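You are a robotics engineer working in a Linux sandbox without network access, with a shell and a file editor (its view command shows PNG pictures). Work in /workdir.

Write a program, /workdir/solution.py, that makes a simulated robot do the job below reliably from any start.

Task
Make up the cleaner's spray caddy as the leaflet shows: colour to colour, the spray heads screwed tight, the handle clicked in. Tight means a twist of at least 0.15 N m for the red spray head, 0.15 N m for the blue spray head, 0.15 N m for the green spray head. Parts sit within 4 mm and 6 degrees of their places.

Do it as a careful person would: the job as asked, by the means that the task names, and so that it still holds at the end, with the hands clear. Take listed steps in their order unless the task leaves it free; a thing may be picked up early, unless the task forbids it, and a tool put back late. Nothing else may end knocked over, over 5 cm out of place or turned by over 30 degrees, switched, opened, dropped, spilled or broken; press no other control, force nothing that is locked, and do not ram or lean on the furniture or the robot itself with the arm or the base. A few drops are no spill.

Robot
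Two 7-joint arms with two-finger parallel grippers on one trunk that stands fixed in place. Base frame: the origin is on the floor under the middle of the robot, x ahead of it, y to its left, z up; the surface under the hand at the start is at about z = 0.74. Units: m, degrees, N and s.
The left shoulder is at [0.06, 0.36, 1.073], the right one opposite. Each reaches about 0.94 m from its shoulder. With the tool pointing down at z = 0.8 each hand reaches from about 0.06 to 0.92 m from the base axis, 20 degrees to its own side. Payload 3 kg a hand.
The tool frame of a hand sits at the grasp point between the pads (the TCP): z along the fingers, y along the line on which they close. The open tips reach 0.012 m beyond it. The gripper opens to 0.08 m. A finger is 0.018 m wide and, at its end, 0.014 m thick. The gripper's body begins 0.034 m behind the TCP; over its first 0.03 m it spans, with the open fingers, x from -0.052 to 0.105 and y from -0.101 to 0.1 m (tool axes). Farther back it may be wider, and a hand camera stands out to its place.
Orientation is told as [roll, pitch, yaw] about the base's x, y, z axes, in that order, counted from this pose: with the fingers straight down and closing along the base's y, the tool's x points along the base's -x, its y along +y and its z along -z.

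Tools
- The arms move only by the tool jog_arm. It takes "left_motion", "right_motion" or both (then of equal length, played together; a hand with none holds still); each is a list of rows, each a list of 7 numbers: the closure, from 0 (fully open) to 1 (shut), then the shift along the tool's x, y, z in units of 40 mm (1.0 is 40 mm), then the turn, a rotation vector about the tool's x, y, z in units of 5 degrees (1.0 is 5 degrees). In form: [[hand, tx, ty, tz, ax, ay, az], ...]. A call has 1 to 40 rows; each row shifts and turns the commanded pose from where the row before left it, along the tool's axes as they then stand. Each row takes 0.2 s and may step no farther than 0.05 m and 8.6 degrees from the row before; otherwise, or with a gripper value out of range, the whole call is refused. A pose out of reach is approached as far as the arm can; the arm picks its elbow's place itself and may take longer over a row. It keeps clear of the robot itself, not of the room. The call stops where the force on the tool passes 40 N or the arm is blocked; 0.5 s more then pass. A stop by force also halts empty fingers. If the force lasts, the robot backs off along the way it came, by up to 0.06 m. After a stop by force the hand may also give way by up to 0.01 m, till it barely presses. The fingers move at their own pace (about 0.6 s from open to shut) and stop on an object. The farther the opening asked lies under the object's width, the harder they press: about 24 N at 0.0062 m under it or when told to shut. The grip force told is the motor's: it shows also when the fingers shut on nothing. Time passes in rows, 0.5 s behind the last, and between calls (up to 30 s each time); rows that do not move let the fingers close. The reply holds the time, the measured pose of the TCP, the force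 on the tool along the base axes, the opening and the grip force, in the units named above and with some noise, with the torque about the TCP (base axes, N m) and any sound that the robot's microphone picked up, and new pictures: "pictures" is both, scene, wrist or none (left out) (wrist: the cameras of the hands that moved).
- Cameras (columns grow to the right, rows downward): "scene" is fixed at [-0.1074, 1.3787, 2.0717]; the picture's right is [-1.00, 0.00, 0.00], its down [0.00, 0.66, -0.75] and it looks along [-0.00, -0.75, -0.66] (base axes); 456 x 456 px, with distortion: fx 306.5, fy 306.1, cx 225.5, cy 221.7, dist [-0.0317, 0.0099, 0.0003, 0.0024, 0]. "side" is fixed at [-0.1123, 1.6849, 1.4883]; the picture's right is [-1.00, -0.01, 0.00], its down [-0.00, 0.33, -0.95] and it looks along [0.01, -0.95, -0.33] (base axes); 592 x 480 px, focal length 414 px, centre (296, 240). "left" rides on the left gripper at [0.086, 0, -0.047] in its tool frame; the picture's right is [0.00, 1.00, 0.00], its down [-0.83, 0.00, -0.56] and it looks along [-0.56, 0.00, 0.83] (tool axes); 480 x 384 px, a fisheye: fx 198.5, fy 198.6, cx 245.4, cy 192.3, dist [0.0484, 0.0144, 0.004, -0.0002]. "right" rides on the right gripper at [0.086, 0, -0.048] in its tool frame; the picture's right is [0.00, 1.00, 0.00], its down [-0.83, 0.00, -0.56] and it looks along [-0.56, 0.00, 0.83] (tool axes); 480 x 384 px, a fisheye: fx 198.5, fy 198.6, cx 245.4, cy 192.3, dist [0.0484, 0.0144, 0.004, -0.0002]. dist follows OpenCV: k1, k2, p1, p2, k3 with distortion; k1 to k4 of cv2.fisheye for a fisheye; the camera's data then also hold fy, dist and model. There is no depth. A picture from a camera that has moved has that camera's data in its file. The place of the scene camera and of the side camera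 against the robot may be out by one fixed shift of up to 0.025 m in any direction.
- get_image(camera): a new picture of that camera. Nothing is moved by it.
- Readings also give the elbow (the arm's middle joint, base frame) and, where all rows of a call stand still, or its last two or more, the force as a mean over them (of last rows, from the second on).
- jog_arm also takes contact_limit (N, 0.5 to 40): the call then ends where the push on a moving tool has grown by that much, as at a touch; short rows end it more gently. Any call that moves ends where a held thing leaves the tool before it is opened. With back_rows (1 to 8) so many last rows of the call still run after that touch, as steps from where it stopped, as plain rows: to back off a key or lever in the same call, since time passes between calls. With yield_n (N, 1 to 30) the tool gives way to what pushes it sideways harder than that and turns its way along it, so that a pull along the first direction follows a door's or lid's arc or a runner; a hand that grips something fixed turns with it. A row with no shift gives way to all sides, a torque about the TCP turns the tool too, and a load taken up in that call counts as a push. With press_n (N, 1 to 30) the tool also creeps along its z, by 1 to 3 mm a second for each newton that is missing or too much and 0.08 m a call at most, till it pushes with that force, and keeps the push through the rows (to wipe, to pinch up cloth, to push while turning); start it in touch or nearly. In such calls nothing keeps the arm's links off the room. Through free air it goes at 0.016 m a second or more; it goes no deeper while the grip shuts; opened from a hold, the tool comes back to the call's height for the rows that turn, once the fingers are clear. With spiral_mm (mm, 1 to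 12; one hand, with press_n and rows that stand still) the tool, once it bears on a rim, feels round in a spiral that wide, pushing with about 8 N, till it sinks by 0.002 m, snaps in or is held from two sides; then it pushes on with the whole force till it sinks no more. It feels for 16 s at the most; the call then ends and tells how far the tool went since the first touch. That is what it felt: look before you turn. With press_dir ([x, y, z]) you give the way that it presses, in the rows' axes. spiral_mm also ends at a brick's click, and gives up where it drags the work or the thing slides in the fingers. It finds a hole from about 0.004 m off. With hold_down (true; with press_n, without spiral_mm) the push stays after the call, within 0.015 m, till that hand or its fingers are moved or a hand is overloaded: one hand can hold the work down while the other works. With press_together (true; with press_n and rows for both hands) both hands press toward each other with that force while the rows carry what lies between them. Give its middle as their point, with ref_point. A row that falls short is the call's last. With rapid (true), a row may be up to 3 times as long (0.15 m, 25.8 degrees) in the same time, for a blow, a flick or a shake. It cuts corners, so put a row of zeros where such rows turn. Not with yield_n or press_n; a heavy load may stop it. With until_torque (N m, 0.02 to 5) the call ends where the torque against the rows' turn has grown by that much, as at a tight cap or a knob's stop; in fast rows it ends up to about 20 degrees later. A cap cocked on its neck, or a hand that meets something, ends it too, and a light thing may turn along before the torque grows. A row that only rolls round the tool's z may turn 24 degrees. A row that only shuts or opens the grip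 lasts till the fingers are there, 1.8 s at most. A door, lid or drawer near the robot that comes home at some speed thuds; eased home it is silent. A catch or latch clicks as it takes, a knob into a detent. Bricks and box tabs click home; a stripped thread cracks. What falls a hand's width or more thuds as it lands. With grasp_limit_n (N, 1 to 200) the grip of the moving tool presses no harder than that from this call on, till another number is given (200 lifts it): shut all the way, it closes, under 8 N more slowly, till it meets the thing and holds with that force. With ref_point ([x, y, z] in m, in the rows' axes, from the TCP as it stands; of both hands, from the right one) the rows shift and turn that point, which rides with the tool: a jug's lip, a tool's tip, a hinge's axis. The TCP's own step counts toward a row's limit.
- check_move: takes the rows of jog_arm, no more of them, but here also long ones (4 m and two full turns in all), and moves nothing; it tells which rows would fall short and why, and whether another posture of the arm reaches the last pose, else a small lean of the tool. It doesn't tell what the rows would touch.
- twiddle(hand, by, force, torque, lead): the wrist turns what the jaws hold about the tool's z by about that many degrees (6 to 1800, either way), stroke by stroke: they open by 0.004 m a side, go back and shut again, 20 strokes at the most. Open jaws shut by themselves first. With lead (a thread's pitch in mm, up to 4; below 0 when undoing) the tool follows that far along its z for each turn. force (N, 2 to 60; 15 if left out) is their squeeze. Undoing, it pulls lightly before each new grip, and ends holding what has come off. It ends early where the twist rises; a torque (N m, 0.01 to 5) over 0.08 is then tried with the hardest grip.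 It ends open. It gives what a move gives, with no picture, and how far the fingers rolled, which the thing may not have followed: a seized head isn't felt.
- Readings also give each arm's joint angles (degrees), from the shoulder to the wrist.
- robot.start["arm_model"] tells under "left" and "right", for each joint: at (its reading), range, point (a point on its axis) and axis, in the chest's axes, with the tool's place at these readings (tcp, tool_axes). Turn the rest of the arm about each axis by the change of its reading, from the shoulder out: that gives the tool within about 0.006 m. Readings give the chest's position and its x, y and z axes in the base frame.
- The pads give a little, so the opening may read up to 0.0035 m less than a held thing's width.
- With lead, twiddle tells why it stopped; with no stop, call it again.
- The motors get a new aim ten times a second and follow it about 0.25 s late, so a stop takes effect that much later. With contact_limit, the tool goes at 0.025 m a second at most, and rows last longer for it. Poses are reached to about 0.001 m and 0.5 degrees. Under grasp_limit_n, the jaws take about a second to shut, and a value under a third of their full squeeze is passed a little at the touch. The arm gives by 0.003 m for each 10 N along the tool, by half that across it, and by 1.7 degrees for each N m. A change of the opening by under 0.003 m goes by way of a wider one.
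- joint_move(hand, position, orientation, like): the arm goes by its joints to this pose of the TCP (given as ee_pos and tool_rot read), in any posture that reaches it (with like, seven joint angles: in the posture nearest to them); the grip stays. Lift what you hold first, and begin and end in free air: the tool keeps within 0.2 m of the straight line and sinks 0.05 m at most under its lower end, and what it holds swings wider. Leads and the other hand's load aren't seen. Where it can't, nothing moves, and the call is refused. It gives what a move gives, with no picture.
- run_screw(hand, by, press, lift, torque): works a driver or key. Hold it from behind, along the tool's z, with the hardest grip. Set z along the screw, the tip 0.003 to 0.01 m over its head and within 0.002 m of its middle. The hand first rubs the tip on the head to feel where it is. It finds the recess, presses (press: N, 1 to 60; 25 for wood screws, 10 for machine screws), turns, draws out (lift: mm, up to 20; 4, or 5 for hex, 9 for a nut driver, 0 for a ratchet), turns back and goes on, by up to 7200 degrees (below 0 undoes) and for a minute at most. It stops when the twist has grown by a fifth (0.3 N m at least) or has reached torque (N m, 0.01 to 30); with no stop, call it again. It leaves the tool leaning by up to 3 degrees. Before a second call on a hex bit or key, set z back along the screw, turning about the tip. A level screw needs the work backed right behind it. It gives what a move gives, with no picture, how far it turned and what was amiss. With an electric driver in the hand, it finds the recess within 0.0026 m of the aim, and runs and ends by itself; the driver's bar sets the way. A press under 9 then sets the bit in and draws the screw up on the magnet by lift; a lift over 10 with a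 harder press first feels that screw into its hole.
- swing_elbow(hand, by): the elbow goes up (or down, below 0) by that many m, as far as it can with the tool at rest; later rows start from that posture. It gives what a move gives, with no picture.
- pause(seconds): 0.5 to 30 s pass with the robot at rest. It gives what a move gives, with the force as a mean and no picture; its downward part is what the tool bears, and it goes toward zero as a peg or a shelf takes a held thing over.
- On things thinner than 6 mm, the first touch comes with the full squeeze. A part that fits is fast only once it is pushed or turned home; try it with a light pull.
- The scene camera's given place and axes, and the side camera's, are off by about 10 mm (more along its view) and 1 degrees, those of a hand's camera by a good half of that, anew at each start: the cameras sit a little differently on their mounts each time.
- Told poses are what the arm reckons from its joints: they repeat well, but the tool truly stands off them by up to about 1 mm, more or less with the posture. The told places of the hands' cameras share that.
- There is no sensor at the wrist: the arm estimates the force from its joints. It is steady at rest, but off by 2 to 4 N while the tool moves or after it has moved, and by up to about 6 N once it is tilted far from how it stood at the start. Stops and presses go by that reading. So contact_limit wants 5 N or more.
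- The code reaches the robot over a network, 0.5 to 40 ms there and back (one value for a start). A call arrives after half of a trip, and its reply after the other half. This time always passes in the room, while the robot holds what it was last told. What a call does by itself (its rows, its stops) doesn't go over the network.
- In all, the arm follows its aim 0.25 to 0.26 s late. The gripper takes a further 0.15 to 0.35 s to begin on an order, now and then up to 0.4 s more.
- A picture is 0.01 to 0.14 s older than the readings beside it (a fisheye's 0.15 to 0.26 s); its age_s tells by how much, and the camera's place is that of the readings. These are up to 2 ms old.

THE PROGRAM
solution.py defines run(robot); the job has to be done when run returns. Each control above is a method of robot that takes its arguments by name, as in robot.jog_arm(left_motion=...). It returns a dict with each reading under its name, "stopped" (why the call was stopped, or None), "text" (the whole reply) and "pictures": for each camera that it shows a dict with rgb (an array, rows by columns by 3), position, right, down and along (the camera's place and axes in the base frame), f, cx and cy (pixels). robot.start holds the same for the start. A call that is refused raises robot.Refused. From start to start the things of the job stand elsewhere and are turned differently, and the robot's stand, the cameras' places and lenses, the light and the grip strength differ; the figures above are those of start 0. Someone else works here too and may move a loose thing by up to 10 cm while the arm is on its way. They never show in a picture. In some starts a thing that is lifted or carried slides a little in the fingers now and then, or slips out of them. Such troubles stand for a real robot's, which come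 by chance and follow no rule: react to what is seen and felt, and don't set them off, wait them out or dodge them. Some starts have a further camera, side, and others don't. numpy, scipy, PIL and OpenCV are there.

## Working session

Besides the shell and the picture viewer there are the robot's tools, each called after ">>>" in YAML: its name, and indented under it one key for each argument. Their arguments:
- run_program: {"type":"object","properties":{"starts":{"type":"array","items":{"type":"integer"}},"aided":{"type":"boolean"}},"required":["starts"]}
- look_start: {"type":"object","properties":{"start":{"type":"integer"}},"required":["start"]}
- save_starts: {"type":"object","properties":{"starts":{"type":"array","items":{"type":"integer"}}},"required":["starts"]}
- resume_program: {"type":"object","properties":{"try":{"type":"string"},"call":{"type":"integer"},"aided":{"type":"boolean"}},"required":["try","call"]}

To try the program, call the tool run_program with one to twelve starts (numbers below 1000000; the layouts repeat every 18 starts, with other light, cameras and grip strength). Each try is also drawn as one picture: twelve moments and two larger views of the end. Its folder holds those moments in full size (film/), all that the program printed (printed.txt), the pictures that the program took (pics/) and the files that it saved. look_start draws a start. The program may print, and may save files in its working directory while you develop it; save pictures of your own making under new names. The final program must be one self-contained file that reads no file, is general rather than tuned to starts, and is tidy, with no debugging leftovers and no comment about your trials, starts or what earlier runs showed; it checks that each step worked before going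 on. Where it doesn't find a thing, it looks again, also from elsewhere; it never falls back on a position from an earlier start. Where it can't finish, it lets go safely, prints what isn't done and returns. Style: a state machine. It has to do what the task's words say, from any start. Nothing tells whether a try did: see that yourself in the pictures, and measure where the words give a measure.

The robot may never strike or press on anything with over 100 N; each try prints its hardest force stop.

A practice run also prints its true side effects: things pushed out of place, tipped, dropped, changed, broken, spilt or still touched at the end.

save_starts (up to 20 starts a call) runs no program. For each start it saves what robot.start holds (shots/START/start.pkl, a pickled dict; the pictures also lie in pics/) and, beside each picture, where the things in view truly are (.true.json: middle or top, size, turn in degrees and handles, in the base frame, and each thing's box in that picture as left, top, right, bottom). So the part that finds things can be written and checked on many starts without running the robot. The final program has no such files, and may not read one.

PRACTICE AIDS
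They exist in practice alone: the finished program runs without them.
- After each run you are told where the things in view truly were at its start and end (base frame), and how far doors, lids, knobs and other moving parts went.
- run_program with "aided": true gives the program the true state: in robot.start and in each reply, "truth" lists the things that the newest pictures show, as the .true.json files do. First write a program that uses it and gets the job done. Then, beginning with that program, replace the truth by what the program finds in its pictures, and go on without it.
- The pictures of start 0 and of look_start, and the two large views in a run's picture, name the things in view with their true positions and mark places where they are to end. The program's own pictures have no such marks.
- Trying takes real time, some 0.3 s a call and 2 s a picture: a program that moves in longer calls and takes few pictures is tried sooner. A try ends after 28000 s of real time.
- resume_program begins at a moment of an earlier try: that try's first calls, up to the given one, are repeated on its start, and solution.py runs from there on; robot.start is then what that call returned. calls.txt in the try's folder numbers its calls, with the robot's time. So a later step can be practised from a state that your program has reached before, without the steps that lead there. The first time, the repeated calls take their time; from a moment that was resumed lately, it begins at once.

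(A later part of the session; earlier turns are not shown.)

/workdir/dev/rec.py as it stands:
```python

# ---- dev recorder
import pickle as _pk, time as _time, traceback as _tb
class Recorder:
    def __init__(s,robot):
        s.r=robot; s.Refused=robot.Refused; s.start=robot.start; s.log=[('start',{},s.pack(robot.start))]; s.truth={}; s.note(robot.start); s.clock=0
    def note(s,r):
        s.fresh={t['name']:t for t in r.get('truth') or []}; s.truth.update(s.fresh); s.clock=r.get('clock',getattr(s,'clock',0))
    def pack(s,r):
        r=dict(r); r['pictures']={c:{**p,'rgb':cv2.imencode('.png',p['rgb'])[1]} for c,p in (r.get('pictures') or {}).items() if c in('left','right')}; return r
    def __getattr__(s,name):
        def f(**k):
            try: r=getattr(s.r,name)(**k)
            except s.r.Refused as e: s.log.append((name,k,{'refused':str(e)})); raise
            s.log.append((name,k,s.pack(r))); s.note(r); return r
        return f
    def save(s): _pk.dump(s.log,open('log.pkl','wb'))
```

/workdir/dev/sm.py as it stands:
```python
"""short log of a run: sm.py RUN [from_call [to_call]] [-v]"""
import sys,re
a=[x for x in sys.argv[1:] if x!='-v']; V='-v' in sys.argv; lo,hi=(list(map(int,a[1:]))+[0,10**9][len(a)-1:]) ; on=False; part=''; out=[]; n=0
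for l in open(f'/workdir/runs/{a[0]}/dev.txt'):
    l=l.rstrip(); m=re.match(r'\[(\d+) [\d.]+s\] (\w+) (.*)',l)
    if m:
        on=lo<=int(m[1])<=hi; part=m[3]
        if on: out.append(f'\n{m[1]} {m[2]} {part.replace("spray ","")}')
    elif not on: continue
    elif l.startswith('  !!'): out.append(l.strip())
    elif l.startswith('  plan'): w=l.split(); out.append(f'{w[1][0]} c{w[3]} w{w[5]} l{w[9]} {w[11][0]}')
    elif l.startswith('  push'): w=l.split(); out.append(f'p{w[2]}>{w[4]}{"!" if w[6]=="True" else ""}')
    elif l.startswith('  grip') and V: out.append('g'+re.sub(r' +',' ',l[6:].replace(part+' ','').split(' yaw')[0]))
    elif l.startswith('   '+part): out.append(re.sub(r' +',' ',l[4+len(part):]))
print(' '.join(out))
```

>>> run_program:
  starts: [76,77,78,79,80,81,82,83,84,85,86,87]
  aided: true

```text
start 76: the program ran to its end; ended at 987 s after 478 calls; force stops 0; side effects: none; picture: runs/029_start76/film.png
truly, at the start (base frame, m): spray caddy middle [0.591, -0.014, 0.761], turned -89.0 degrees; red label bottle middle [0.48, 0.187, 0.806], turned 174.0 degrees; red refill middle [0.673, -0.225, 0.803], turned -90.0 degrees; blue label bottle middle [0.461, 0.087, 0.806], turned -22.0 degrees; blue refill middle [0.543, -0.225, 0.803], turned -90.0 degrees; green label bottle middle [0.642, 0.208, 0.806], turned -128.0 degrees; green refill middle [0.608, -0.225, 0.803], turned -90.0 degrees; keyboard brush middle [0.738, -0.225, 0.81], turned -90.0 degrees; small yellow squeegee middle [0.75, -0.31, 0.801], turned 0.0 degrees; red spray head middle [0.725, 0.061, 0.769], turned 180.0 degrees; blue spray head middle [0.839, 0.31, 0.769], turned 94.0 degrees; green spray head middle [0.733, 0.146, 0.769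], turned 88.0 degrees; black carrying handle middle [0.595, -0.31, 0.817], turned 0.0 degrees; leaflet middle [0.915, -0.013, 0.873], turned -88.0 degrees
truly, at the end (base frame, m): spray caddy middle [0.591, -0.014, 0.761], turned -89.0 degrees; red label bottle middle [0.549, 0.096, 0.812], turned 89.0 degrees; red refill middle [0.548, 0.096, 0.837], turned -25.0 degrees; blue label bottle middle [0.55, -0.014, 0.812], turned 89.0 degrees; blue refill middle [0.551, -0.014, 0.837], turned 125.0 degrees; green label bottle middle [0.552, -0.124, 0.812], turned -91.0 degrees; green refill middle [0.553, -0.125, 0.837], turned -97.0 degrees; keyboard brush middle [0.647, 0.097, 0.811], turned -121.0 degrees; small yellow squeegee middle [0.65, -0.112, 0.802], turned 91.0 degrees; red spray head middle [0.535, 0.095, 0.894], turned -88.0 degrees; blue spray head middle [0.537, -0.014, 0.894], turned -91.0 degrees; green spray head middle [0.538, -0.124, 0.894], turned -90.0 degrees; black carrying handle middle [0.614, -0.013, 0.824], turned 91.0 degrees; white charger middle [0.59, 0.52, 0.775], turned 0.0 degrees; thumb nut middle [0.575, 0.44, 0.748], turned 90.0 degrees; black charger middle [0.665, 0.52, 0.78], turned 0.0 degrees
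The caddy is made up.

start 77: the program ran to its end; ended at 1329 s after 585 calls; force stops 0; side effects: none; picture: runs/029_start77/film.png
truly, at the start (base frame, m): spray caddy middle [0.514, -0.016, 0.761], turned -101.0 degrees; red label bottle middle [0.737, 0.049, 0.806], turned -31.0 degrees; red refill middle [0.672, -0.225, 0.803], turned -90.0 degrees; blue label bottle middle [0.685, 0.18, 0.806], turned -116.0 degrees; blue refill middle [0.542, -0.225, 0.803], turned -90.0 degrees; green label bottle middle [0.433, 0.233, 0.806], turned 153.0 degrees; green refill middle [0.608, -0.225, 0.803], turned -90.0 degrees; keyboard brush middle [0.737, -0.225, 0.81], turned -90.0 degrees; small yellow squeegee middle [0.75, -0.31, 0.801], turned 0.0 degrees; red spray head middle [0.554, 0.209, 0.769], turned 154.0 degrees; blue spray head middle [0.614, 0.369, 0.755], turned -84.0 degrees; green spray head middle [0.909, 0.233, 0.769], turned 76.0 degrees; black carrying handle middle [0.595, -0.31, 0.817], turned 0.0 degrees; yellow network insert middle [0.695, 0.44, 0.755], turned -90.0 degrees; thumb nut middle [0.636, 0.442, 0.748], turned 95.0 degrees; thumb nut middle [0.575, 0.44, 0.748], turned 90.0 degrees
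truly, at the end (base frame, m): spray caddy middle [0.514, -0.016, 0.761], turned -101.0 degrees; red label bottle middle [0.494, 0.1, 0.812], turned -102.0 degrees; red refill middle [0.495, 0.1, 0.837], turned -145.0 degrees; blue label bottle middle [0.474, -0.008, 0.812], turned 168.0 degrees; blue refill middle [0.474, -0.008, 0.837], turned -85.0 degrees; green label bottle middle [0.454, -0.116, 0.812], turned 169.0 degrees; green refill middle [0.453, -0.117, 0.837], turned 159.0 degrees; keyboard brush middle [0.737, -0.225, 0.81], turned -90.0 degrees; small yellow squeegee middle [0.75, -0.31, 0.801], turned 0.0 degrees; red spray head middle [0.481, 0.103, 0.894], turned -101.0 degrees; blue spray head middle [0.46, -0.005, 0.894], turned -102.0 degrees; green spray head middle [0.993, 0.212, 0.755], turned -100.0 degrees; black carrying handle middle [0.595, -0.31, 0.817], turned 0.0 degrees; white charger middle [0.59, 0.52, 0.775], turned 0.0 degrees; thumb nut middle [0.575, 0.44, 0.748], turned 90.0 degrees; black charger middle [0.665, 0.52, 0.78], turned 0.0 degrees
PICK: the green spray head is no longer where it was
PICK: no grasp brings the green spray head to its place
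DRAG: no hand gets at the green spray head
DRAG: no hand gets at the green spray head
DRAG: no hand gets at the green spray head
Not done: green spray head, handle, squeegee, brush.
 dev cap

start 78: the program ran to its end; ended at 1588 s after 756 calls; force stops 0; side effects: none; picture: runs/029_start78/film.png
truly, at the start (base frame, m): spray caddy middle [0.72, -0.029, 0.761], turned -85.0 degrees; red label bottle middle [0.554, 0.0, 0.806], turned 24.0 degrees; red refill middle [0.772, -0.225, 0.803], turned -90.0 degrees; blue label bottle middle [0.843, 0.234, 0.806], turned 36.0 degrees; blue refill middle [0.642, -0.225, 0.803], turned -90.0 degrees; green label bottle middle [0.641, 0.206, 0.806], turned -135.0 degrees; green refill middle [0.708, -0.225, 0.803], turned -90.0 degrees; keyboard brush middle [0.837, -0.225, 0.81], turned -90.0 degrees; small yellow squeegee middle [0.85, -0.31, 0.801], turned 0.0 degrees; red spray head middle [0.71, 0.392, 0.755], turned 93.0 degrees; blue spray head middle [0.47, 0.262, 0.769], turned -16.0 degrees; green spray head middle [0.749, 0.202, 0.769], turned -47.0 degrees; black carrying handle middle [0.695, -0.31, 0.817], turned 0.0 degrees; thumb nut middle [0.676, 0.441, 0.748], turned 92.0 degrees
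truly, at the end (base frame, m): spray caddy middle [0.675, -0.028, 0.761], turned -85.0 degrees; red label bottle middle [0.625, 0.078, 0.812], turned -86.0 degrees; red refill middle [0.626, 0.078, 0.837], turned -145.0 degrees; blue label bottle middle [0.635, -0.032, 0.812], turned 4.0 degrees; blue refill middle [0.634, -0.031, 0.837], turned -8.0 degrees; green label bottle middle [0.644, -0.141, 0.812], turned -176.0 degrees; green refill middle [0.645, -0.142, 0.837], turned 139.0 degrees; keyboard brush middle [0.722, 0.087, 0.811], turned -65.0 degrees; small yellow squeegee middle [0.741, -0.123, 0.802], turned 95.0 degrees; red spray head middle [0.611, 0.077, 0.894], turned -85.0 degrees; blue spray head middle [0.621, -0.033, 0.894], turned -86.0 degrees; green spray head middle [0.631, -0.142, 0.894], turned -85.0 degrees; black carrying handle middle [0.698, -0.026, 0.824], turned 95.0 degrees
PUT_IN: the blue bottle has slipped out of the fingers
SET_ASIDE: the red spray head has slipped out of the fingers
PICK: the squeegee has slipped out of the fingers
The caddy is made up.

start 79: the program ran to its end; ended at 1030 s after 511 calls; force stops 0; side effects: none; picture: runs/029_start79/film.png
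truly, at the start (base frame, m): spray caddy middle [0.503, -0.049, 0.761], turned 148.0 degrees; red label bottle middle [0.388, 0.287, 0.806], turned 63.0 degrees; red refill middle [0.723, -0.225, 0.803], turned -90.0 degrees; blue label bottle middle [0.606, 0.193, 0.806], turned 83.0 degrees; blue refill middle [0.593, -0.225, 0.803], turned -90.0 degrees; green label bottle middle [0.413, 0.153, 0.806], turned -141.0 degrees; green refill middle [0.658, -0.225, 0.803], turned -90.0 degrees; keyboard brush middle [0.788, -0.225, 0.81], turned -90.0 degrees; small yellow squeegee middle [0.8, -0.31, 0.801], turned 0.0 degrees; red spray head middle [0.786, 0.163, 0.769], turned -87.0 degrees; blue spray head middle [0.775, 0.061, 0.769], turned 176.0 degrees; green spray head middle [0.842, 0.237, 0.769], turned 91.0 degrees; black carrying handle middle [0.645, -0.31, 0.817], turned 0.0 degrees; thumb nut middle [0.625, 0.44, 0.748], turned 90.0 degrees; thumb nut middle [0.685, 0.44, 0.748], turned 90.0 degrees; white charger middle [0.64, 0.52, 0.775], turned 0.0 degrees
truly, at the end (base frame, m): spray caddy middle [0.503, -0.049, 0.761], turned 148.0 degrees; red label bottle middle [0.618, -0.073, 0.812], turned -34.0 degrees; red refill middle [0.618, -0.072, 0.837], turned -109.0 degrees; blue label bottle middle [0.525, -0.014, 0.812], turned 56.0 degrees; blue refill middle [0.525, -0.014, 0.837], turned 5.0 degrees; green label bottle middle [0.432, 0.044, 0.812], turned -124.0 degrees; green refill middle [0.432, 0.045, 0.837], turned 129.0 degrees; keyboard brush middle [0.565, -0.156, 0.811], turned -106.0 degrees; small yellow squeegee middle [0.389, -0.044, 0.802], turned -32.0 degrees; red spray head middle [0.625, -0.062, 0.894], turned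 146.0 degrees; blue spray head middle [0.532, -0.003, 0.894], turned 147.0 degrees; green spray head middle [0.439, 0.056, 0.894], turned 148.0 degrees; black carrying handle middle [0.491, -0.069, 0.824], turned -32.0 degrees; white charger middle [0.64, 0.52, 0.775], turned 0.0 degrees; thumb nut middle [0.625, 0.44, 0.748], turned 90.0 degrees
The caddy is made up.

start 80: the program ran to its end; ended at 994 s after 482 calls; force stops 0; side effects: none; picture: runs/029_start80/film.png
truly, at the start (base frame, m): spray caddy middle [0.7, -0.082, 0.761], turned -92.0 degrees; red label bottle middle [0.848, -0.1, 0.806], turned -98.0 degrees; red refill middle [0.773, -0.325, 0.803], turned -90.0 degrees; blue label bottle middle [0.84, -0.189, 0.806], turned 26.0 degrees; blue refill middle [0.643, -0.325, 0.803], turned -90.0 degrees; green label bottle middle [0.765, 0.136, 0.806], turned -165.0 degrees; green refill middle [0.708, -0.325, 0.803], turned -90.0 degrees; keyboard brush middle [0.838, -0.325, 0.81], turned -90.0 degrees; small yellow squeegee middle [0.85, -0.41, 0.801], turned 0.0 degrees; red spray head middle [0.555, 0.058, 0.769], turned 133.0 degrees; blue spray head middle [0.86, 0.113, 0.769], turned 160.0 degrees; green spray head middle [0.574, 0.145, 0.769], turned 93.0 degrees; black carrying handle middle [0.695, -0.41, 0.817], turned 0.0 degrees
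truly, at the end (base frame, m): spray caddy middle [0.7, -0.082, 0.761], turned -92.0 degrees; red label bottle middle [0.663, 0.029, 0.812], turned -93.0 degrees; red refill middle [0.664, 0.029, 0.837], turned -6.0 degrees; blue label bottle middle [0.659, -0.081, 0.812], turned 87.0 degrees; blue refill middle [0.659, -0.081, 0.837], turned 133.0 degrees; green label bottle middle [0.656, -0.191, 0.812], turned -93.0 degrees; green refill middle [0.656, -0.192, 0.837], turned 75.0 degrees; keyboard brush middle [0.762, 0.026, 0.811], turned -62.0 degrees; small yellow squeegee middle [0.755, -0.184, 0.802], turned 88.0 degrees; red spray head middle [0.649, 0.029, 0.894], turned -91.0 degrees; blue spray head middle [0.646, -0.08, 0.894], turned -94.0 degrees; green spray head middle [0.642, -0.191, 0.894], turned -92.0 degrees; black carrying handle middle [0.723, -0.083, 0.824], turned 88.0 degrees
The caddy is made up.

start 81: the program ran to its end; ended at 1645 s after 815 calls; force stops 0; side effects: none; picture: runs/029_start81/film.png
truly, at the start (base frame, m): spray caddy middle [0.481, -0.148, 0.761], turned -175.0 degrees; red label bottle middle [0.511, 0.075, 0.806], turned 40.0 degrees; red refill middle [0.723, -0.275, 0.803], turned -90.0 degrees; blue label bottle middle [0.665, 0.121, 0.806], turned 130.0 degrees; blue refill middle [0.593, -0.275, 0.803], turned -90.0 degrees; green label bottle middle [0.695, -0.031, 0.806], turned -73.0 degrees; green refill middle [0.658, -0.275, 0.803], turned -90.0 degrees; keyboard brush middle [0.788, -0.275, 0.81], turned -90.0 degrees; small yellow squeegee middle [0.8, -0.36, 0.801], turned 0.0 degrees; red spray head middle [0.652, 0.243, 0.777], turned -54.0 degrees; blue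 spray head middle [0.482, 0.202, 0.769], turned 118.0 degrees; green spray head middle [0.744, 0.238, 0.777], turned 24.0 degrees; black carrying handle middle [0.645, -0.36, 0.817], turned 0.0 degrees; thumb nut middle [0.685, 0.39, 0.748], turned 90.0 degrees; leaflet middle [0.957, -0.052, 0.873], turned -95.0 degrees; yellow network insert middle [0.745, 0.39, 0.755], turned -90.0 degrees
truly, at the end (base frame, m): spray caddy middle [0.481, -0.148, 0.761], turned -175.0 degrees; red label bottle middle [0.588, -0.099, 0.812], turned -177.0 degrees; red refill middle [0.588, -0.098, 0.837], turned -142.0 degrees; blue label bottle middle [0.478, -0.107, 0.812], turned -177.0 degrees; blue refill middle [0.479, -0.107, 0.837], turned 131.0 degrees; green label bottle middle [0.368, -0.116, 0.812], turned 93.0 degrees; green refill middle [0.368, -0.116, 0.837], turned 137.0 degrees; keyboard brush middle [0.595, -0.196, 0.811], turned -173.0 degrees; small yellow squeegee middle [0.387, -0.213, 0.802], turned 5.0 degrees; red spray head middle [0.586, -0.085, 0.894], turned -174.0 degrees; blue spray head middle [0.477, -0.094, 0.894], turned -175.0 degrees; green spray head middle [0.367, -0.103, 0.894], turned -175.0 degrees; black carrying handle middle [0.483, -0.171, 0.824], turned 5.0 degrees; white charger middle [0.64, 0.47, 0.775], turned 0.0 degrees
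PUT_IN: the red spray head has slipped out of the fingers
PUT_IN: the red spray head no longer sits in the fingers as it should
SET_ASIDE: the green spray head has slipped out of the fingers
SET_ASIDE: the right arm did not get there: a pose was out of reach
RECOVER: the right arm did not get there: a pose was out of reach
RECOVER: the squeegee has slipped out of the fingers
The caddy is made up.

start 82: the program ran to its end; ended at 1374 s after 777 calls; force stops 0; side effects: none; picture: runs/029_start82/film.png
truly, at the start (base frame, m): spray caddy middle [0.625, -0.025, 0.761], turned 177.0 degrees; red label bottle middle [0.686, 0.119, 0.806], turned 46.0 degrees; red refill middle [0.722, -0.175, 0.803], turned -90.0 degrees; blue label bottle middle [0.851, 0.437, 0.806], turned 4.0 degrees; blue refill middle [0.592, -0.175, 0.803], turned -90.0 degrees; green label bottle middle [0.519, 0.26, 0.806], turned -131.0 degrees; green refill middle [0.658, -0.175, 0.803], turned -90.0 degrees; keyboard brush middle [0.787, -0.175, 0.81], turned -90.0 degrees; small yellow squeegee middle [0.8, -0.26, 0.801], turned 0.0 degrees; red spray head middle [0.515, 0.143, 0.769], turned -106.0 degrees; blue spray head middle [0.776, 0.214, 0.769], turned 45.0 degrees; green spray head middle [0.641, 0.411, 0.769], turned -49.0 degrees; black carrying handle middle [0.645, -0.26, 0.817], turned 0.0 degrees; thumb nut middle [0.625, 0.49, 0.748], turned 90.0 degrees; thumb nut middle [0.685, 0.49, 0.748], turned 90.0 degrees; yellow network insert middle [0.745, 0.49, 0.755], turned -90.0 degrees
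truly, at the end (base frame, m): spray caddy middle [0.625, -0.025, 0.761], turned 177.0 degrees; red label bottle middle [0.737, 0.01, 0.812], turned -5.0 degrees; red refill middle [0.737, 0.009, 0.837], turned -67.0 degrees; blue label bottle middle [0.627, 0.016, 0.812], turned -5.0 degrees; blue refill middle [0.628, 0.016, 0.837], turned 160.0 degrees; green label bottle middle [0.518, 0.023, 0.812], turned -95.0 degrees; green refill middle [0.517, 0.023, 0.837], turned -101.0 degrees; keyboard brush middle [0.731, -0.089, 0.811], turned -112.0 degrees; small yellow squeegee middle [0.521, -0.075, 0.802], turned 177.0 degrees; red spray head middle [0.738, 0.023, 0.894], turned 175.0 degrees; blue spray head middle [0.628, 0.03, 0.894], turned 176.0 degrees; green spray head middle [0.518, 0.037, 0.894], turned 176.0 degrees; black carrying handle middle [0.623, -0.048, 0.824], turned -4.0 degrees; white charger middle [0.64, 0.57, 0.775], turned 0.0 degrees; thumb nut middle [0.625, 0.49, 0.748], turned 90.0 degrees
PUT_IN: the squeegee does not go in
PUT_IN: the squeegee does not go in
PUT_IN: the squeegee cannot be put in as it is held now
The caddy is made up.

start 83: the program ran to its end; ended at 1494 s after 712 calls; force stops 0; side effects: none; picture: runs/029_start83/film.png
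truly, at the start (base frame, m): spray caddy middle [0.575, 0.04, 0.761], turned -165.0 degrees; red label bottle middle [0.813, 0.105, 0.806], turned 89.0 degrees; red refill middle [0.723, -0.225, 0.803], turned -90.0 degrees; blue label bottle middle [0.671, 0.233, 0.806], turned 17.0 degrees; blue refill middle [0.593, -0.225, 0.803], turned -90.0 degrees; green label bottle middle [0.475, 0.205, 0.806], turned 107.0 degrees; green refill middle [0.658, -0.225, 0.803], turned -90.0 degrees; keyboard brush middle [0.788, -0.225, 0.81], turned -90.0 degrees; small yellow squeegee middle [0.8, -0.31, 0.801], turned 0.0 degrees; red spray head middle [0.834, 0.389, 0.769], turned -71.0 degrees; blue spray head middle [0.79, 0.231, 0.755], turned 110.0 degrees; green spray head middle [0.934, 0.269, 0.769], turned -4.0 degrees; black carrying handle middle [0.645, -0.31, 0.817], turned 0.0 degrees; thumb nut middle [0.625, 0.44, 0.748], turned 90.0 degrees; thumb nut middle [0.685, 0.44, 0.748], turned 90.0 degrees; white charger middle [0.64, 0.52, 0.775], turned 0.0 degrees
truly, at the end (base frame, m): spray caddy middle [0.575, 0.04, 0.761], turned -165.0 degrees; red label bottle middle [0.671, 0.108, 0.812], turned 104.0 degrees; red refill middle [0.672, 0.108, 0.837], turned 65.0 degrees; blue label bottle middle [0.565, 0.08, 0.812], turned 103.0 degrees; blue refill middle [0.565, 0.081, 0.837], turned 136.0 degrees; green label bottle middle [0.458, 0.052, 0.812], turned -167.0 degrees; keyboard brush middle [0.696, 0.013, 0.811], turned 164.0 degrees; small yellow squeegee middle [0.493, -0.04, 0.802], turned 15.0 degrees; red spray head middle [0.667, 0.121, 0.894], turned -164.0 degrees; blue spray head middle [0.562, 0.093, 0.894], turned -168.0 degrees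; green spray head middle [0.455, 0.066, 0.894], turned -166.0 degrees; black carrying handle middle [0.581, 0.018, 0.824], turned 14.0 degrees; white charger middle [0.64, 0.52, 0.775], turned 0.0 degrees; thumb nut middle [0.625, 0.44, 0.748], turned 90.0 degrees
PUT_IN: the blue refill has slipped out of the fingers
PUT_IN: the blue spray head has slipped out of the fingers
The caddy is made up.

start 84: the program ran to its end; ended at 1222 s after 586 calls; force stops 0; side effects: none; picture: runs/029_start84/film.png
truly, at the start (base frame, m): spray caddy middle [0.602, -0.111, 0.761], turned -4.0 degrees; red label bottle middle [0.446, 0.038, 0.806], turned -23.0 degrees; red refill middle [0.773, -0.275, 0.803], turned -90.0 degrees; blue label bottle middle [0.845, 0.163, 0.806], turned 156.0 degrees; blue refill middle [0.643, -0.275, 0.803], turned -90.0 degrees; green label bottle middle [0.695, 0.042, 0.806], turned -45.0 degrees; green refill middle [0.708, -0.275, 0.803], turned -90.0 degrees; keyboard brush middle [0.838, -0.275, 0.81], turned -90.0 degrees; small yellow squeegee middle [0.85, -0.36, 0.801], turned 0.0 degrees; red spray head middle [0.643, 0.173, 0.769], turned 123.0 degrees; blue spray head middle [0.745, 0.347, 0.755], turned -86.0 degrees; green spray head middle [0.895, 0.34, 0.755], turned 49.0 degrees; black carrying handle middle [0.695, -0.36, 0.817], turned 0.0 degrees; thumb nut middle [0.675, 0.39, 0.748], turned 90.0 degrees
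truly, at the end (base frame, m): spray caddy middle [0.602, -0.111, 0.761], turned -4.0 degrees; red label bottle middle [0.489, -0.144, 0.812], turned 174.0 degrees; blue label bottle middle [0.599, -0.152, 0.812], turned 174.0 degrees; blue refill middle [0.598, -0.152, 0.837], turned 49.0 degrees; green label bottle middle [0.709, -0.16, 0.812], turned 84.0 degrees; green refill middle [0.708, -0.16, 0.837], turned -141.0 degrees; keyboard brush middle [0.496, -0.047, 0.811], turned 69.0 degrees; small yellow squeegee middle [0.706, -0.061, 0.802], turned 176.0 degrees; red spray head middle [0.488, -0.158, 0.894], turned -4.0 degrees; blue spray head middle [0.598, -0.166, 0.894], turned -5.0 degrees; green spray head middle [0.708, -0.174, 0.894], turned -4.0 degrees; black carrying handle middle [0.604, -0.088, 0.824], turned -4.0 degrees
PICK: no grasp brings the green spray head to its place
The caddy is made up.

start 85: the program ran to its end; ended at 1287 s after 622 calls; force stops 0; side effects: none; picture: runs/029_start85/film.png
truly, at the start (base frame, m): spray caddy middle [0.613, -0.14, 0.761], turned -93.0 degrees; red label bottle middle [0.762, -0.189, 0.806], turned 135.0 degrees; red refill middle [0.673, -0.375, 0.803], turned -90.0 degrees; blue label bottle middle [0.442, -0.022, 0.806], turned 147.0 degrees; blue refill middle [0.543, -0.375, 0.803], turned -90.0 degrees; green label bottle middle [0.476, -0.127, 0.806], turned -147.0 degrees; green refill middle [0.608, -0.375, 0.803], turned -90.0 degrees; keyboard brush middle [0.738, -0.375, 0.81], turned -90.0 degrees; small yellow squeegee middle [0.75, -0.46, 0.801], turned 0.0 degrees; red spray head middle [0.432, 0.211, 0.769], turned 63.0 degrees; blue spray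 head middle [0.797, 0.203, 0.769], turned 69.0 degrees; green spray head middle [0.41, 0.09, 0.769], turned -24.0 degrees; black carrying handle middle [0.595, -0.46, 0.817], turned 0.0 degrees
truly, at the end (base frame, m): spray caddy middle [0.613, -0.14, 0.761], turned -93.0 degrees; red label bottle middle [0.578, -0.028, 0.812], turned 86.0 degrees; red refill middle [0.578, -0.028, 0.837], turned 35.0 degrees; blue label bottle middle [0.572, -0.138, 0.812], turned -94.0 degrees; blue refill middle [0.572, -0.137, 0.837], turned -29.0 degrees; green label bottle middle [0.567, -0.248, 0.812], turned 176.0 degrees; green refill middle [0.567, -0.248, 0.837], turned -4.0 degrees; keyboard brush middle [0.676, -0.032, 0.811], turned 15.0 degrees; small yellow squeegee middle [0.666, -0.242, 0.802], turned 88.0 degrees; red spray head middle [0.564, -0.027, 0.894], turned -92.0 degrees; blue spray head middle [0.559, -0.137, 0.894], turned -94.0 degrees; green spray head middle [0.553, -0.247, 0.894], turned -91.0 degrees; black carrying handle middle [0.636, -0.141, 0.824], turned 87.0 degrees; white charger middle [0.59, 0.37, 0.775], turned 0.0 degrees; socket trough middle [0.58, 0.62, 0.766], turned -90.0 degrees
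PICK: the green spray head is no longer where it was
PUT_IN: the green spray head has slipped out of the fingers
The caddy is made up.

start 86: the program ran to its end; ended at 1174 s after 584 calls; force stops 0; side effects: none; picture: runs/029_start86/film.png
truly, at the start (base frame, m): spray caddy middle [0.62, -0.093, 0.761], turned -180.0 degrees; red label bottle middle [0.431, 0.208, 0.806], turned 135.0 degrees; red refill middle [0.723, -0.225, 0.803], turned -90.0 degrees; blue label bottle middle [0.795, 0.213, 0.806], turned -25.0 degrees; blue refill middle [0.593, -0.225, 0.803], turned -90.0 degrees; green label bottle middle [0.639, 0.171, 0.806], turned 18.0 degrees; green refill middle [0.658, -0.225, 0.803], turned -90.0 degrees; keyboard brush middle [0.788, -0.225, 0.81], turned -90.0 degrees; small yellow squeegee middle [0.8, -0.31, 0.801], turned 0.0 degrees; red spray head middle [0.774, 0.393, 0.755], turned 99.0 degrees; blue spray head middle [0.74, 0.066, 0.769], turned 134.0 degrees; green spray head middle [0.867, 0.384, 0.769], turned -81.0 degrees; black carrying handle middle [0.645, -0.31, 0.817], turned 0.0 degrees; thumb nut middle [0.625, 0.44, 0.748], turned 90.0 degrees; thumb nut middle [0.685, 0.44, 0.748], turned 90.0 degrees; yellow network insert middle [0.746, 0.441, 0.755], turned -91.0 degrees
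truly, at the end (base frame, m): spray caddy middle [0.62, -0.093, 0.761], turned -180.0 degrees; red label bottle middle [0.73, -0.052, 0.812], turned 179.0 degrees; red refill middle [0.73, -0.052, 0.837], turned -105.0 degrees; blue label bottle middle [0.62, -0.052, 0.812], turned -1.0 degrees; blue refill middle [0.62, -0.052, 0.837], turned -64.0 degrees; green label bottle middle [0.51, -0.052, 0.812], turned 88.0 degrees; green refill middle [0.509, -0.052, 0.837], turned 29.0 degrees; keyboard brush middle [0.73, -0.15, 0.811], turned 83.0 degrees; small yellow squeegee middle [0.52, -0.151, 0.802], turned 0.0 degrees; red spray head middle [0.73, -0.038, 0.894], turned 180.0 degrees; blue spray head middle [0.62, -0.038, 0.894], turned 180.0 degrees; green spray head middle [0.51, -0.038, 0.894], turned -180.0 degrees; black carrying handle middle [0.62, -0.116, 0.824], turned 0.0 degrees; white charger middle [0.64, 0.52, 0.775], turned 0.0 degrees; thumb nut middle [0.625, 0.44, 0.748], turned 90.0 degrees
PICK: no grasp brings the red spray head to its place
The caddy is made up.

start 87: the program ran to its end; ended at 1031 s after 506 calls; force stops 0; side effects: none; picture: runs/029_start87/film.png
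truly, at the start (base frame, m): spray caddy middle [0.796, -0.106, 0.761], turned 104.0 degrees; red label bottle middle [0.613, 0.132, 0.806], turned -152.0 degrees; red refill middle [0.773, -0.325, 0.803], turned -90.0 degrees; blue label bottle middle [0.792, 0.144, 0.806], turned -111.0 degrees; blue refill middle [0.643, -0.325, 0.803], turned -90.0 degrees; green label bottle middle [0.571, -0.012, 0.806], turned 156.0 degrees; green refill middle [0.708, -0.325, 0.803], turned -90.0 degrees; keyboard brush middle [0.838, -0.325, 0.81], turned -90.0 degrees; small yellow squeegee middle [0.85, -0.41, 0.801], turned 0.0 degrees; red spray head middle [0.578, 0.219, 0.769], turned 106.0 degrees; blue spray head middle [0.791, 0.283, 0.769], turned -89.0 degrees; green spray head middle [0.923, 0.158, 0.769], turned 86.0 degrees; black carrying handle middle [0.695, -0.41, 0.817], turned 0.0 degrees; thumb nut middle [0.675, 0.34, 0.748], turned 90.0 degrees; thumb nut middle [0.735, 0.34, 0.748], turned 90.0 degrees; white charger middle [0.69, 0.42, 0.775], turned 0.0 degrees
truly, at the end (base frame, m): spray caddy middle [0.706, -0.066, 0.761], turned 104.0 degrees; red label bottle middle [0.773, -0.163, 0.812], turned 103.0 degrees; red refill middle [0.774, -0.162, 0.837], turned -48.0 degrees; blue label bottle middle [0.746, -0.056, 0.812], turned -77.0 degrees; green label bottle middle [0.719, 0.05, 0.812], turned 103.0 degrees; keyboard brush middle [0.678, -0.187, 0.811], turned -13.0 degrees; small yellow squeegee middle [0.627, 0.016, 0.802], turned -76.0 degrees; red spray head middle [0.786, -0.16, 0.894], turned 104.0 degrees; blue spray head middle [0.759, -0.053, 0.894], turned 104.0 degrees; green spray head middle [0.733, 0.053, 0.894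], turned 101.0 degrees; black carrying handle middle [0.684, -0.072, 0.824], turned 104.0 degrees
The caddy is made up.
```

```bash
cd /workdir/dev; for r in 81 82; do python3 sm.py 029_start$r | sed -n '/PICK squeegee/,$p' | sed -E 's/(p4[0-9.]+>[0-9.]+! ){5,}/.../' | cut -c1-200; done; sed -n '/PUT_IN squeegee/,$p' ../runs/029_start82/dev.txt | grep grip | grep -v '\[ *-\?0\. *-\?0\. *-\?0\.\] ' | head -12 | cut -c1-150;  sed -n '/PUT_IN squeegee/,$p' ../runs/029_start82/dev.txt | grep grip | sed -n '2,4p;10p' | cut -c1-150
```

```text
659 PICK squeegee p45.0>45.1 r c5.6 w8 l1 F err [-0.2 -0.2 -0.2] tilt 0.4/0 yaw 0.2/0.0 foot 0.804 
672 SET_ASIDE squeegee !! [674] the right arm did not get there: a pose was out of reach err [-0.7 -0.1 0.6] tilt 0.4/1 yaw 0.5/0.0 foot 0.977 
674 RECOVER squeegee !! [677] the right arm did not get there: a pose was out of reach err [ 0. -0.7 -0.3] tilt 0.2/1 yaw 27.0/27.0 foot 0.95 
677 RECOVER squeegee !! [680] the squeegee has slipped out of the fingers err [-52.2 -30.5 210.3] tilt 0.8/68 yaw 40.8/42.0 foot 0.709 
680 RECOVER squeegee err [-43.2 -75.5 50.1] tilt 0.8/90 yaw 40.8/-26.0 foot 0.74 
682 SURVEY squeegee err [-0.3 -0.8 -0.4] tilt 90.0/90 yaw 153.9/-26.0 foot 0.74 
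738 PICK squeegee p45.0>45.2 l c16.2 w22 l0 F err [ 0.1 -0.5 0.4] tilt 89.7/90 yaw 153.9/-26.0 foot 0.765 
750 SET_ASIDE squeegee p45.0>42.0! err [ 0. -0. -0.4] tilt 90.0/90 yaw -135.0/45.0 foot 0.74 
756 PICK squeegee p45.0>45.6 r c8.2 w22 l45 T err [-0.2 -0.7 -0.3] tilt 89.8/90 yaw 44.9/45.0 foot 0.765 
769 PUT_IN squeegee p52.0>51.2! err [-0.3 -1.7 -0.1] tilt 0.8/0 yaw 4.8/5.0 foot 0.746 
782 PICK brush p45.0>45.2 r c1.7 w25 l0 T err [ 0.7 -0. -0.5] tilt 0.1/1 yaw -47.6/-90.0 foot 0.828 
794 PUT_IN brush p51.9>51.0! err [0.4 0.2 0. ] tilt 0.2/0 yaw -130.3/-173.0 foot 0.746 
805 INSPECT None
478 PICK squeegee p45.0>44.8 r c3.4 w8 l15 T err [-0.1 -0.1 1. ] tilt 0.3/0 yaw 179.8/0.0 foot 0.803 
490 PUT_IN squeegee p52.0>17.0! p39.0>4.6! p37.1>2.5! p41.0>5.5! p40.2>4.4! p39.5>4.4! p39.0>4.0! p39.2>4.1! p39.1>3.8! p39.2>4.2! p39.0>4.1! p39.0>3.4! p39.0>4.6! p38.7>3.8! p39.0>4.0! p38.8>4.5! p38
576 RECOVER squeegee err [-3.3 1.5 -1.3] tilt 0.2/3 yaw 176.9/-3.0 foot 0.839 
577 PUT_IN squeegee p52.0>16.4! p40.0>4.2! p39.3>3.3! p40.2>4.1! p40.2>4.2! p40.1>4.2! p39.9>4.3! p38.7>3.5! p39.7>3.9! p39.9>4.5! p39.5>3.5! p39.5>4.1! p39.3>3.9! p39.1>3.8! ...!! [663] the squeegee 
663 RECOVER squeegee err [ 2.2 -0.1 3.1] tilt 0.5/7 yaw 176.8/-3.0 foot 0.836 
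664 PUT_IN squeegee !! [666] the squeegee cannot be put in as it is held now err [2.3 0.7 2.9] tilt 0.5/7 yaw 176.9/-3.0 foot 0.927 
666 RECOVER squeegee p45.0>40.1! err [9. 1. 0.] tilt 0.0/1 yaw 180.0/0.0 foot 0.739 
673 SURVEY squeegee err [-0.1 -0.5 0.3] tilt 0.3/0 yaw 179.8/0.0 foot 0.74 
718 PICK squeegee p45.0>45.7 l c3.3 w8 l15 T err [-1. -0.8 0.7] tilt 0.1/0 yaw 179.9/0.0 foot 0.799 
731 PUT_IN squeegee p52.0>51.4 err [ 0.5 -0.1 0. ] tilt 0.4/0 yaw -3.3/177.0 foot 0.746 
742 PICK brush p45.0>44.7 r c1.9 w25 l0 T err [-0.2 1.2 0.4] tilt 0.4/1 yaw -116.0/-90.0 foot 0.827 
755 PUT_IN brush p52.0>51.2 err [-0. 0.7 0. ] tilt 0.2/0 yaw -138.4/-112.0 foot 0.746 
766 INSPECT None
  grip [492] [-0.1 -0.1 -0.2] [ 0.1 -0.  -0.3] squeegee err [0.3 0.4 0.6] tilt 0.2/0 yaw 177.0/-3.0 foot 0.935
  grip [494] [ 0.5 -0.  -0.1] [ 0.1 -2.6  0.1] squeegee err [-1.4  0.4 -1.4] tilt 2.8/0 yaw 176.4/-4.0 foot 0.805
  grip [508] [-0.6  0.  -0.6] [-0.1  1.3  0.1] squeegee err [-1.6  0.8  0.4] tilt 1.6/3 yaw 176.5/-4.0 foot 0.779
  grip [579] [ 0.1 -0.   0.2] [ 0.   0.  -0.1] squeegee err [-2.4  1.4 -1.9] tilt 0.1/3 yaw 177.0/-3.0 foot 0.935
  grip [581] [ 1.4  0.1 -2.2] [-0.1 -1.1  0.1] squeegee err [-2.9  0.8 -0.1] tilt 1.2/3 yaw 176.3/-4.0 foot 0.806
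  grip [639] [-4.9  0.   5. ] [-0.1 13.   0.1] squeegee err [1.6 1.1 3.1] tilt 12.8/5 yaw 176.7/-3.0 foot 0.777
  grip [666] [ 0.1 -0.  -0. ] [ 0.   0.  -0.1] squeegee err [2.3 0.7 2.9] tilt 0.5/7 yaw 176.9/-3.0 foot 0.927
  grip [733] [ 0.2 -0.   0.1] [ 0.1 -0.  -0.1] squeegee err [ 0.4 -0.3 -0. ] tilt 0.2/0 yaw -3.3/176.0 foot 0.933
  grip [757] [ 0.1 -0.  -0.2] [0.4 0.  0. ] brush err [-0.4  1.2  0.1] tilt 0.4/1 yaw -138.1/-112.0 foot 0.935
  grip [494] [ 0.5 -0.  -0.1] [ 0.1 -2.6  0.1] squeegee err [-1.4  0.4 -1.4] tilt 2.8/0 yaw 176.4/-4.0 foot 0.805
  grip [496] [-0.  0.  0.] [0. 0. 0.] squeegee err [-2.4  0.6 -1.5] tilt 0.1/3 yaw 176.8/-3.0 foot 0.805
  grip [500] [-0.  0.  0.] [0. 0. 0.] squeegee err [-0.6  1.5 -0.8] tilt 0.3/3 yaw 176.8/-3.0 foot 0.779
  grip [524] [-0.  0.  0.] [0. 0. 0.] squeegee err [-2.7  0.5 -0.7] tilt 0.8/3 yaw 176.5/-4.0 foot 0.779
```

```bash
cd /workdir; wc -l dev/src/*; cat dev/build.py
```

```text
   100 dev/src/00_base.py
   240 dev/src/10_shapes.py
   309 dev/src/20_vision.py
   329 dev/src/30_search.py
   229 dev/src/40_arm.py
   268 dev/src/50_plan.py
   241 dev/src/60_kit.py
   469 dev/src/70_job.py
  2185 total
"""build.py final | dev [RUNDIR CALL STATE] [-x extra.py]"""
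import sys,glob,pickle,base64,zlib
a=sys.argv[1:]; extra=''
if '-x' in a: i=a.index('-x'); extra=open(a[i+1]).read(); a=a[:i]
src='\n\n\n'.join(open(f).read().strip('\n') for f in sorted(glob.glob('/workdir/dev/src/*.py')))+'\n'
if a[0]=='dev':
    src+=open('/workdir/dev/rec.py').read()+open('/workdir/dev/hooks.py').read()
    if len(a)>1:
        s=pickle.load(open(f'/workdir/runs/{a[1]}/after.pkl','rb')) if a[2]=='after' else pickle.load(open(f'/workdir/runs/{a[1]}/snap.pkl','rb'))[int(a[2]),a[3]]
        src+=f"\nimport base64 as _b,zlib as _z\n_RESUME=_pk.loads(_z.decompress(_b.b64decode({base64.b64encode(zlib.compress(pickle.dumps((a[3],s))))!r})))\n"
    else: src+='\n_RESUME=None\n'
    src+=extra
compile(src,'s','exec'); open('/workdir/solution.py','w').write(src)
```

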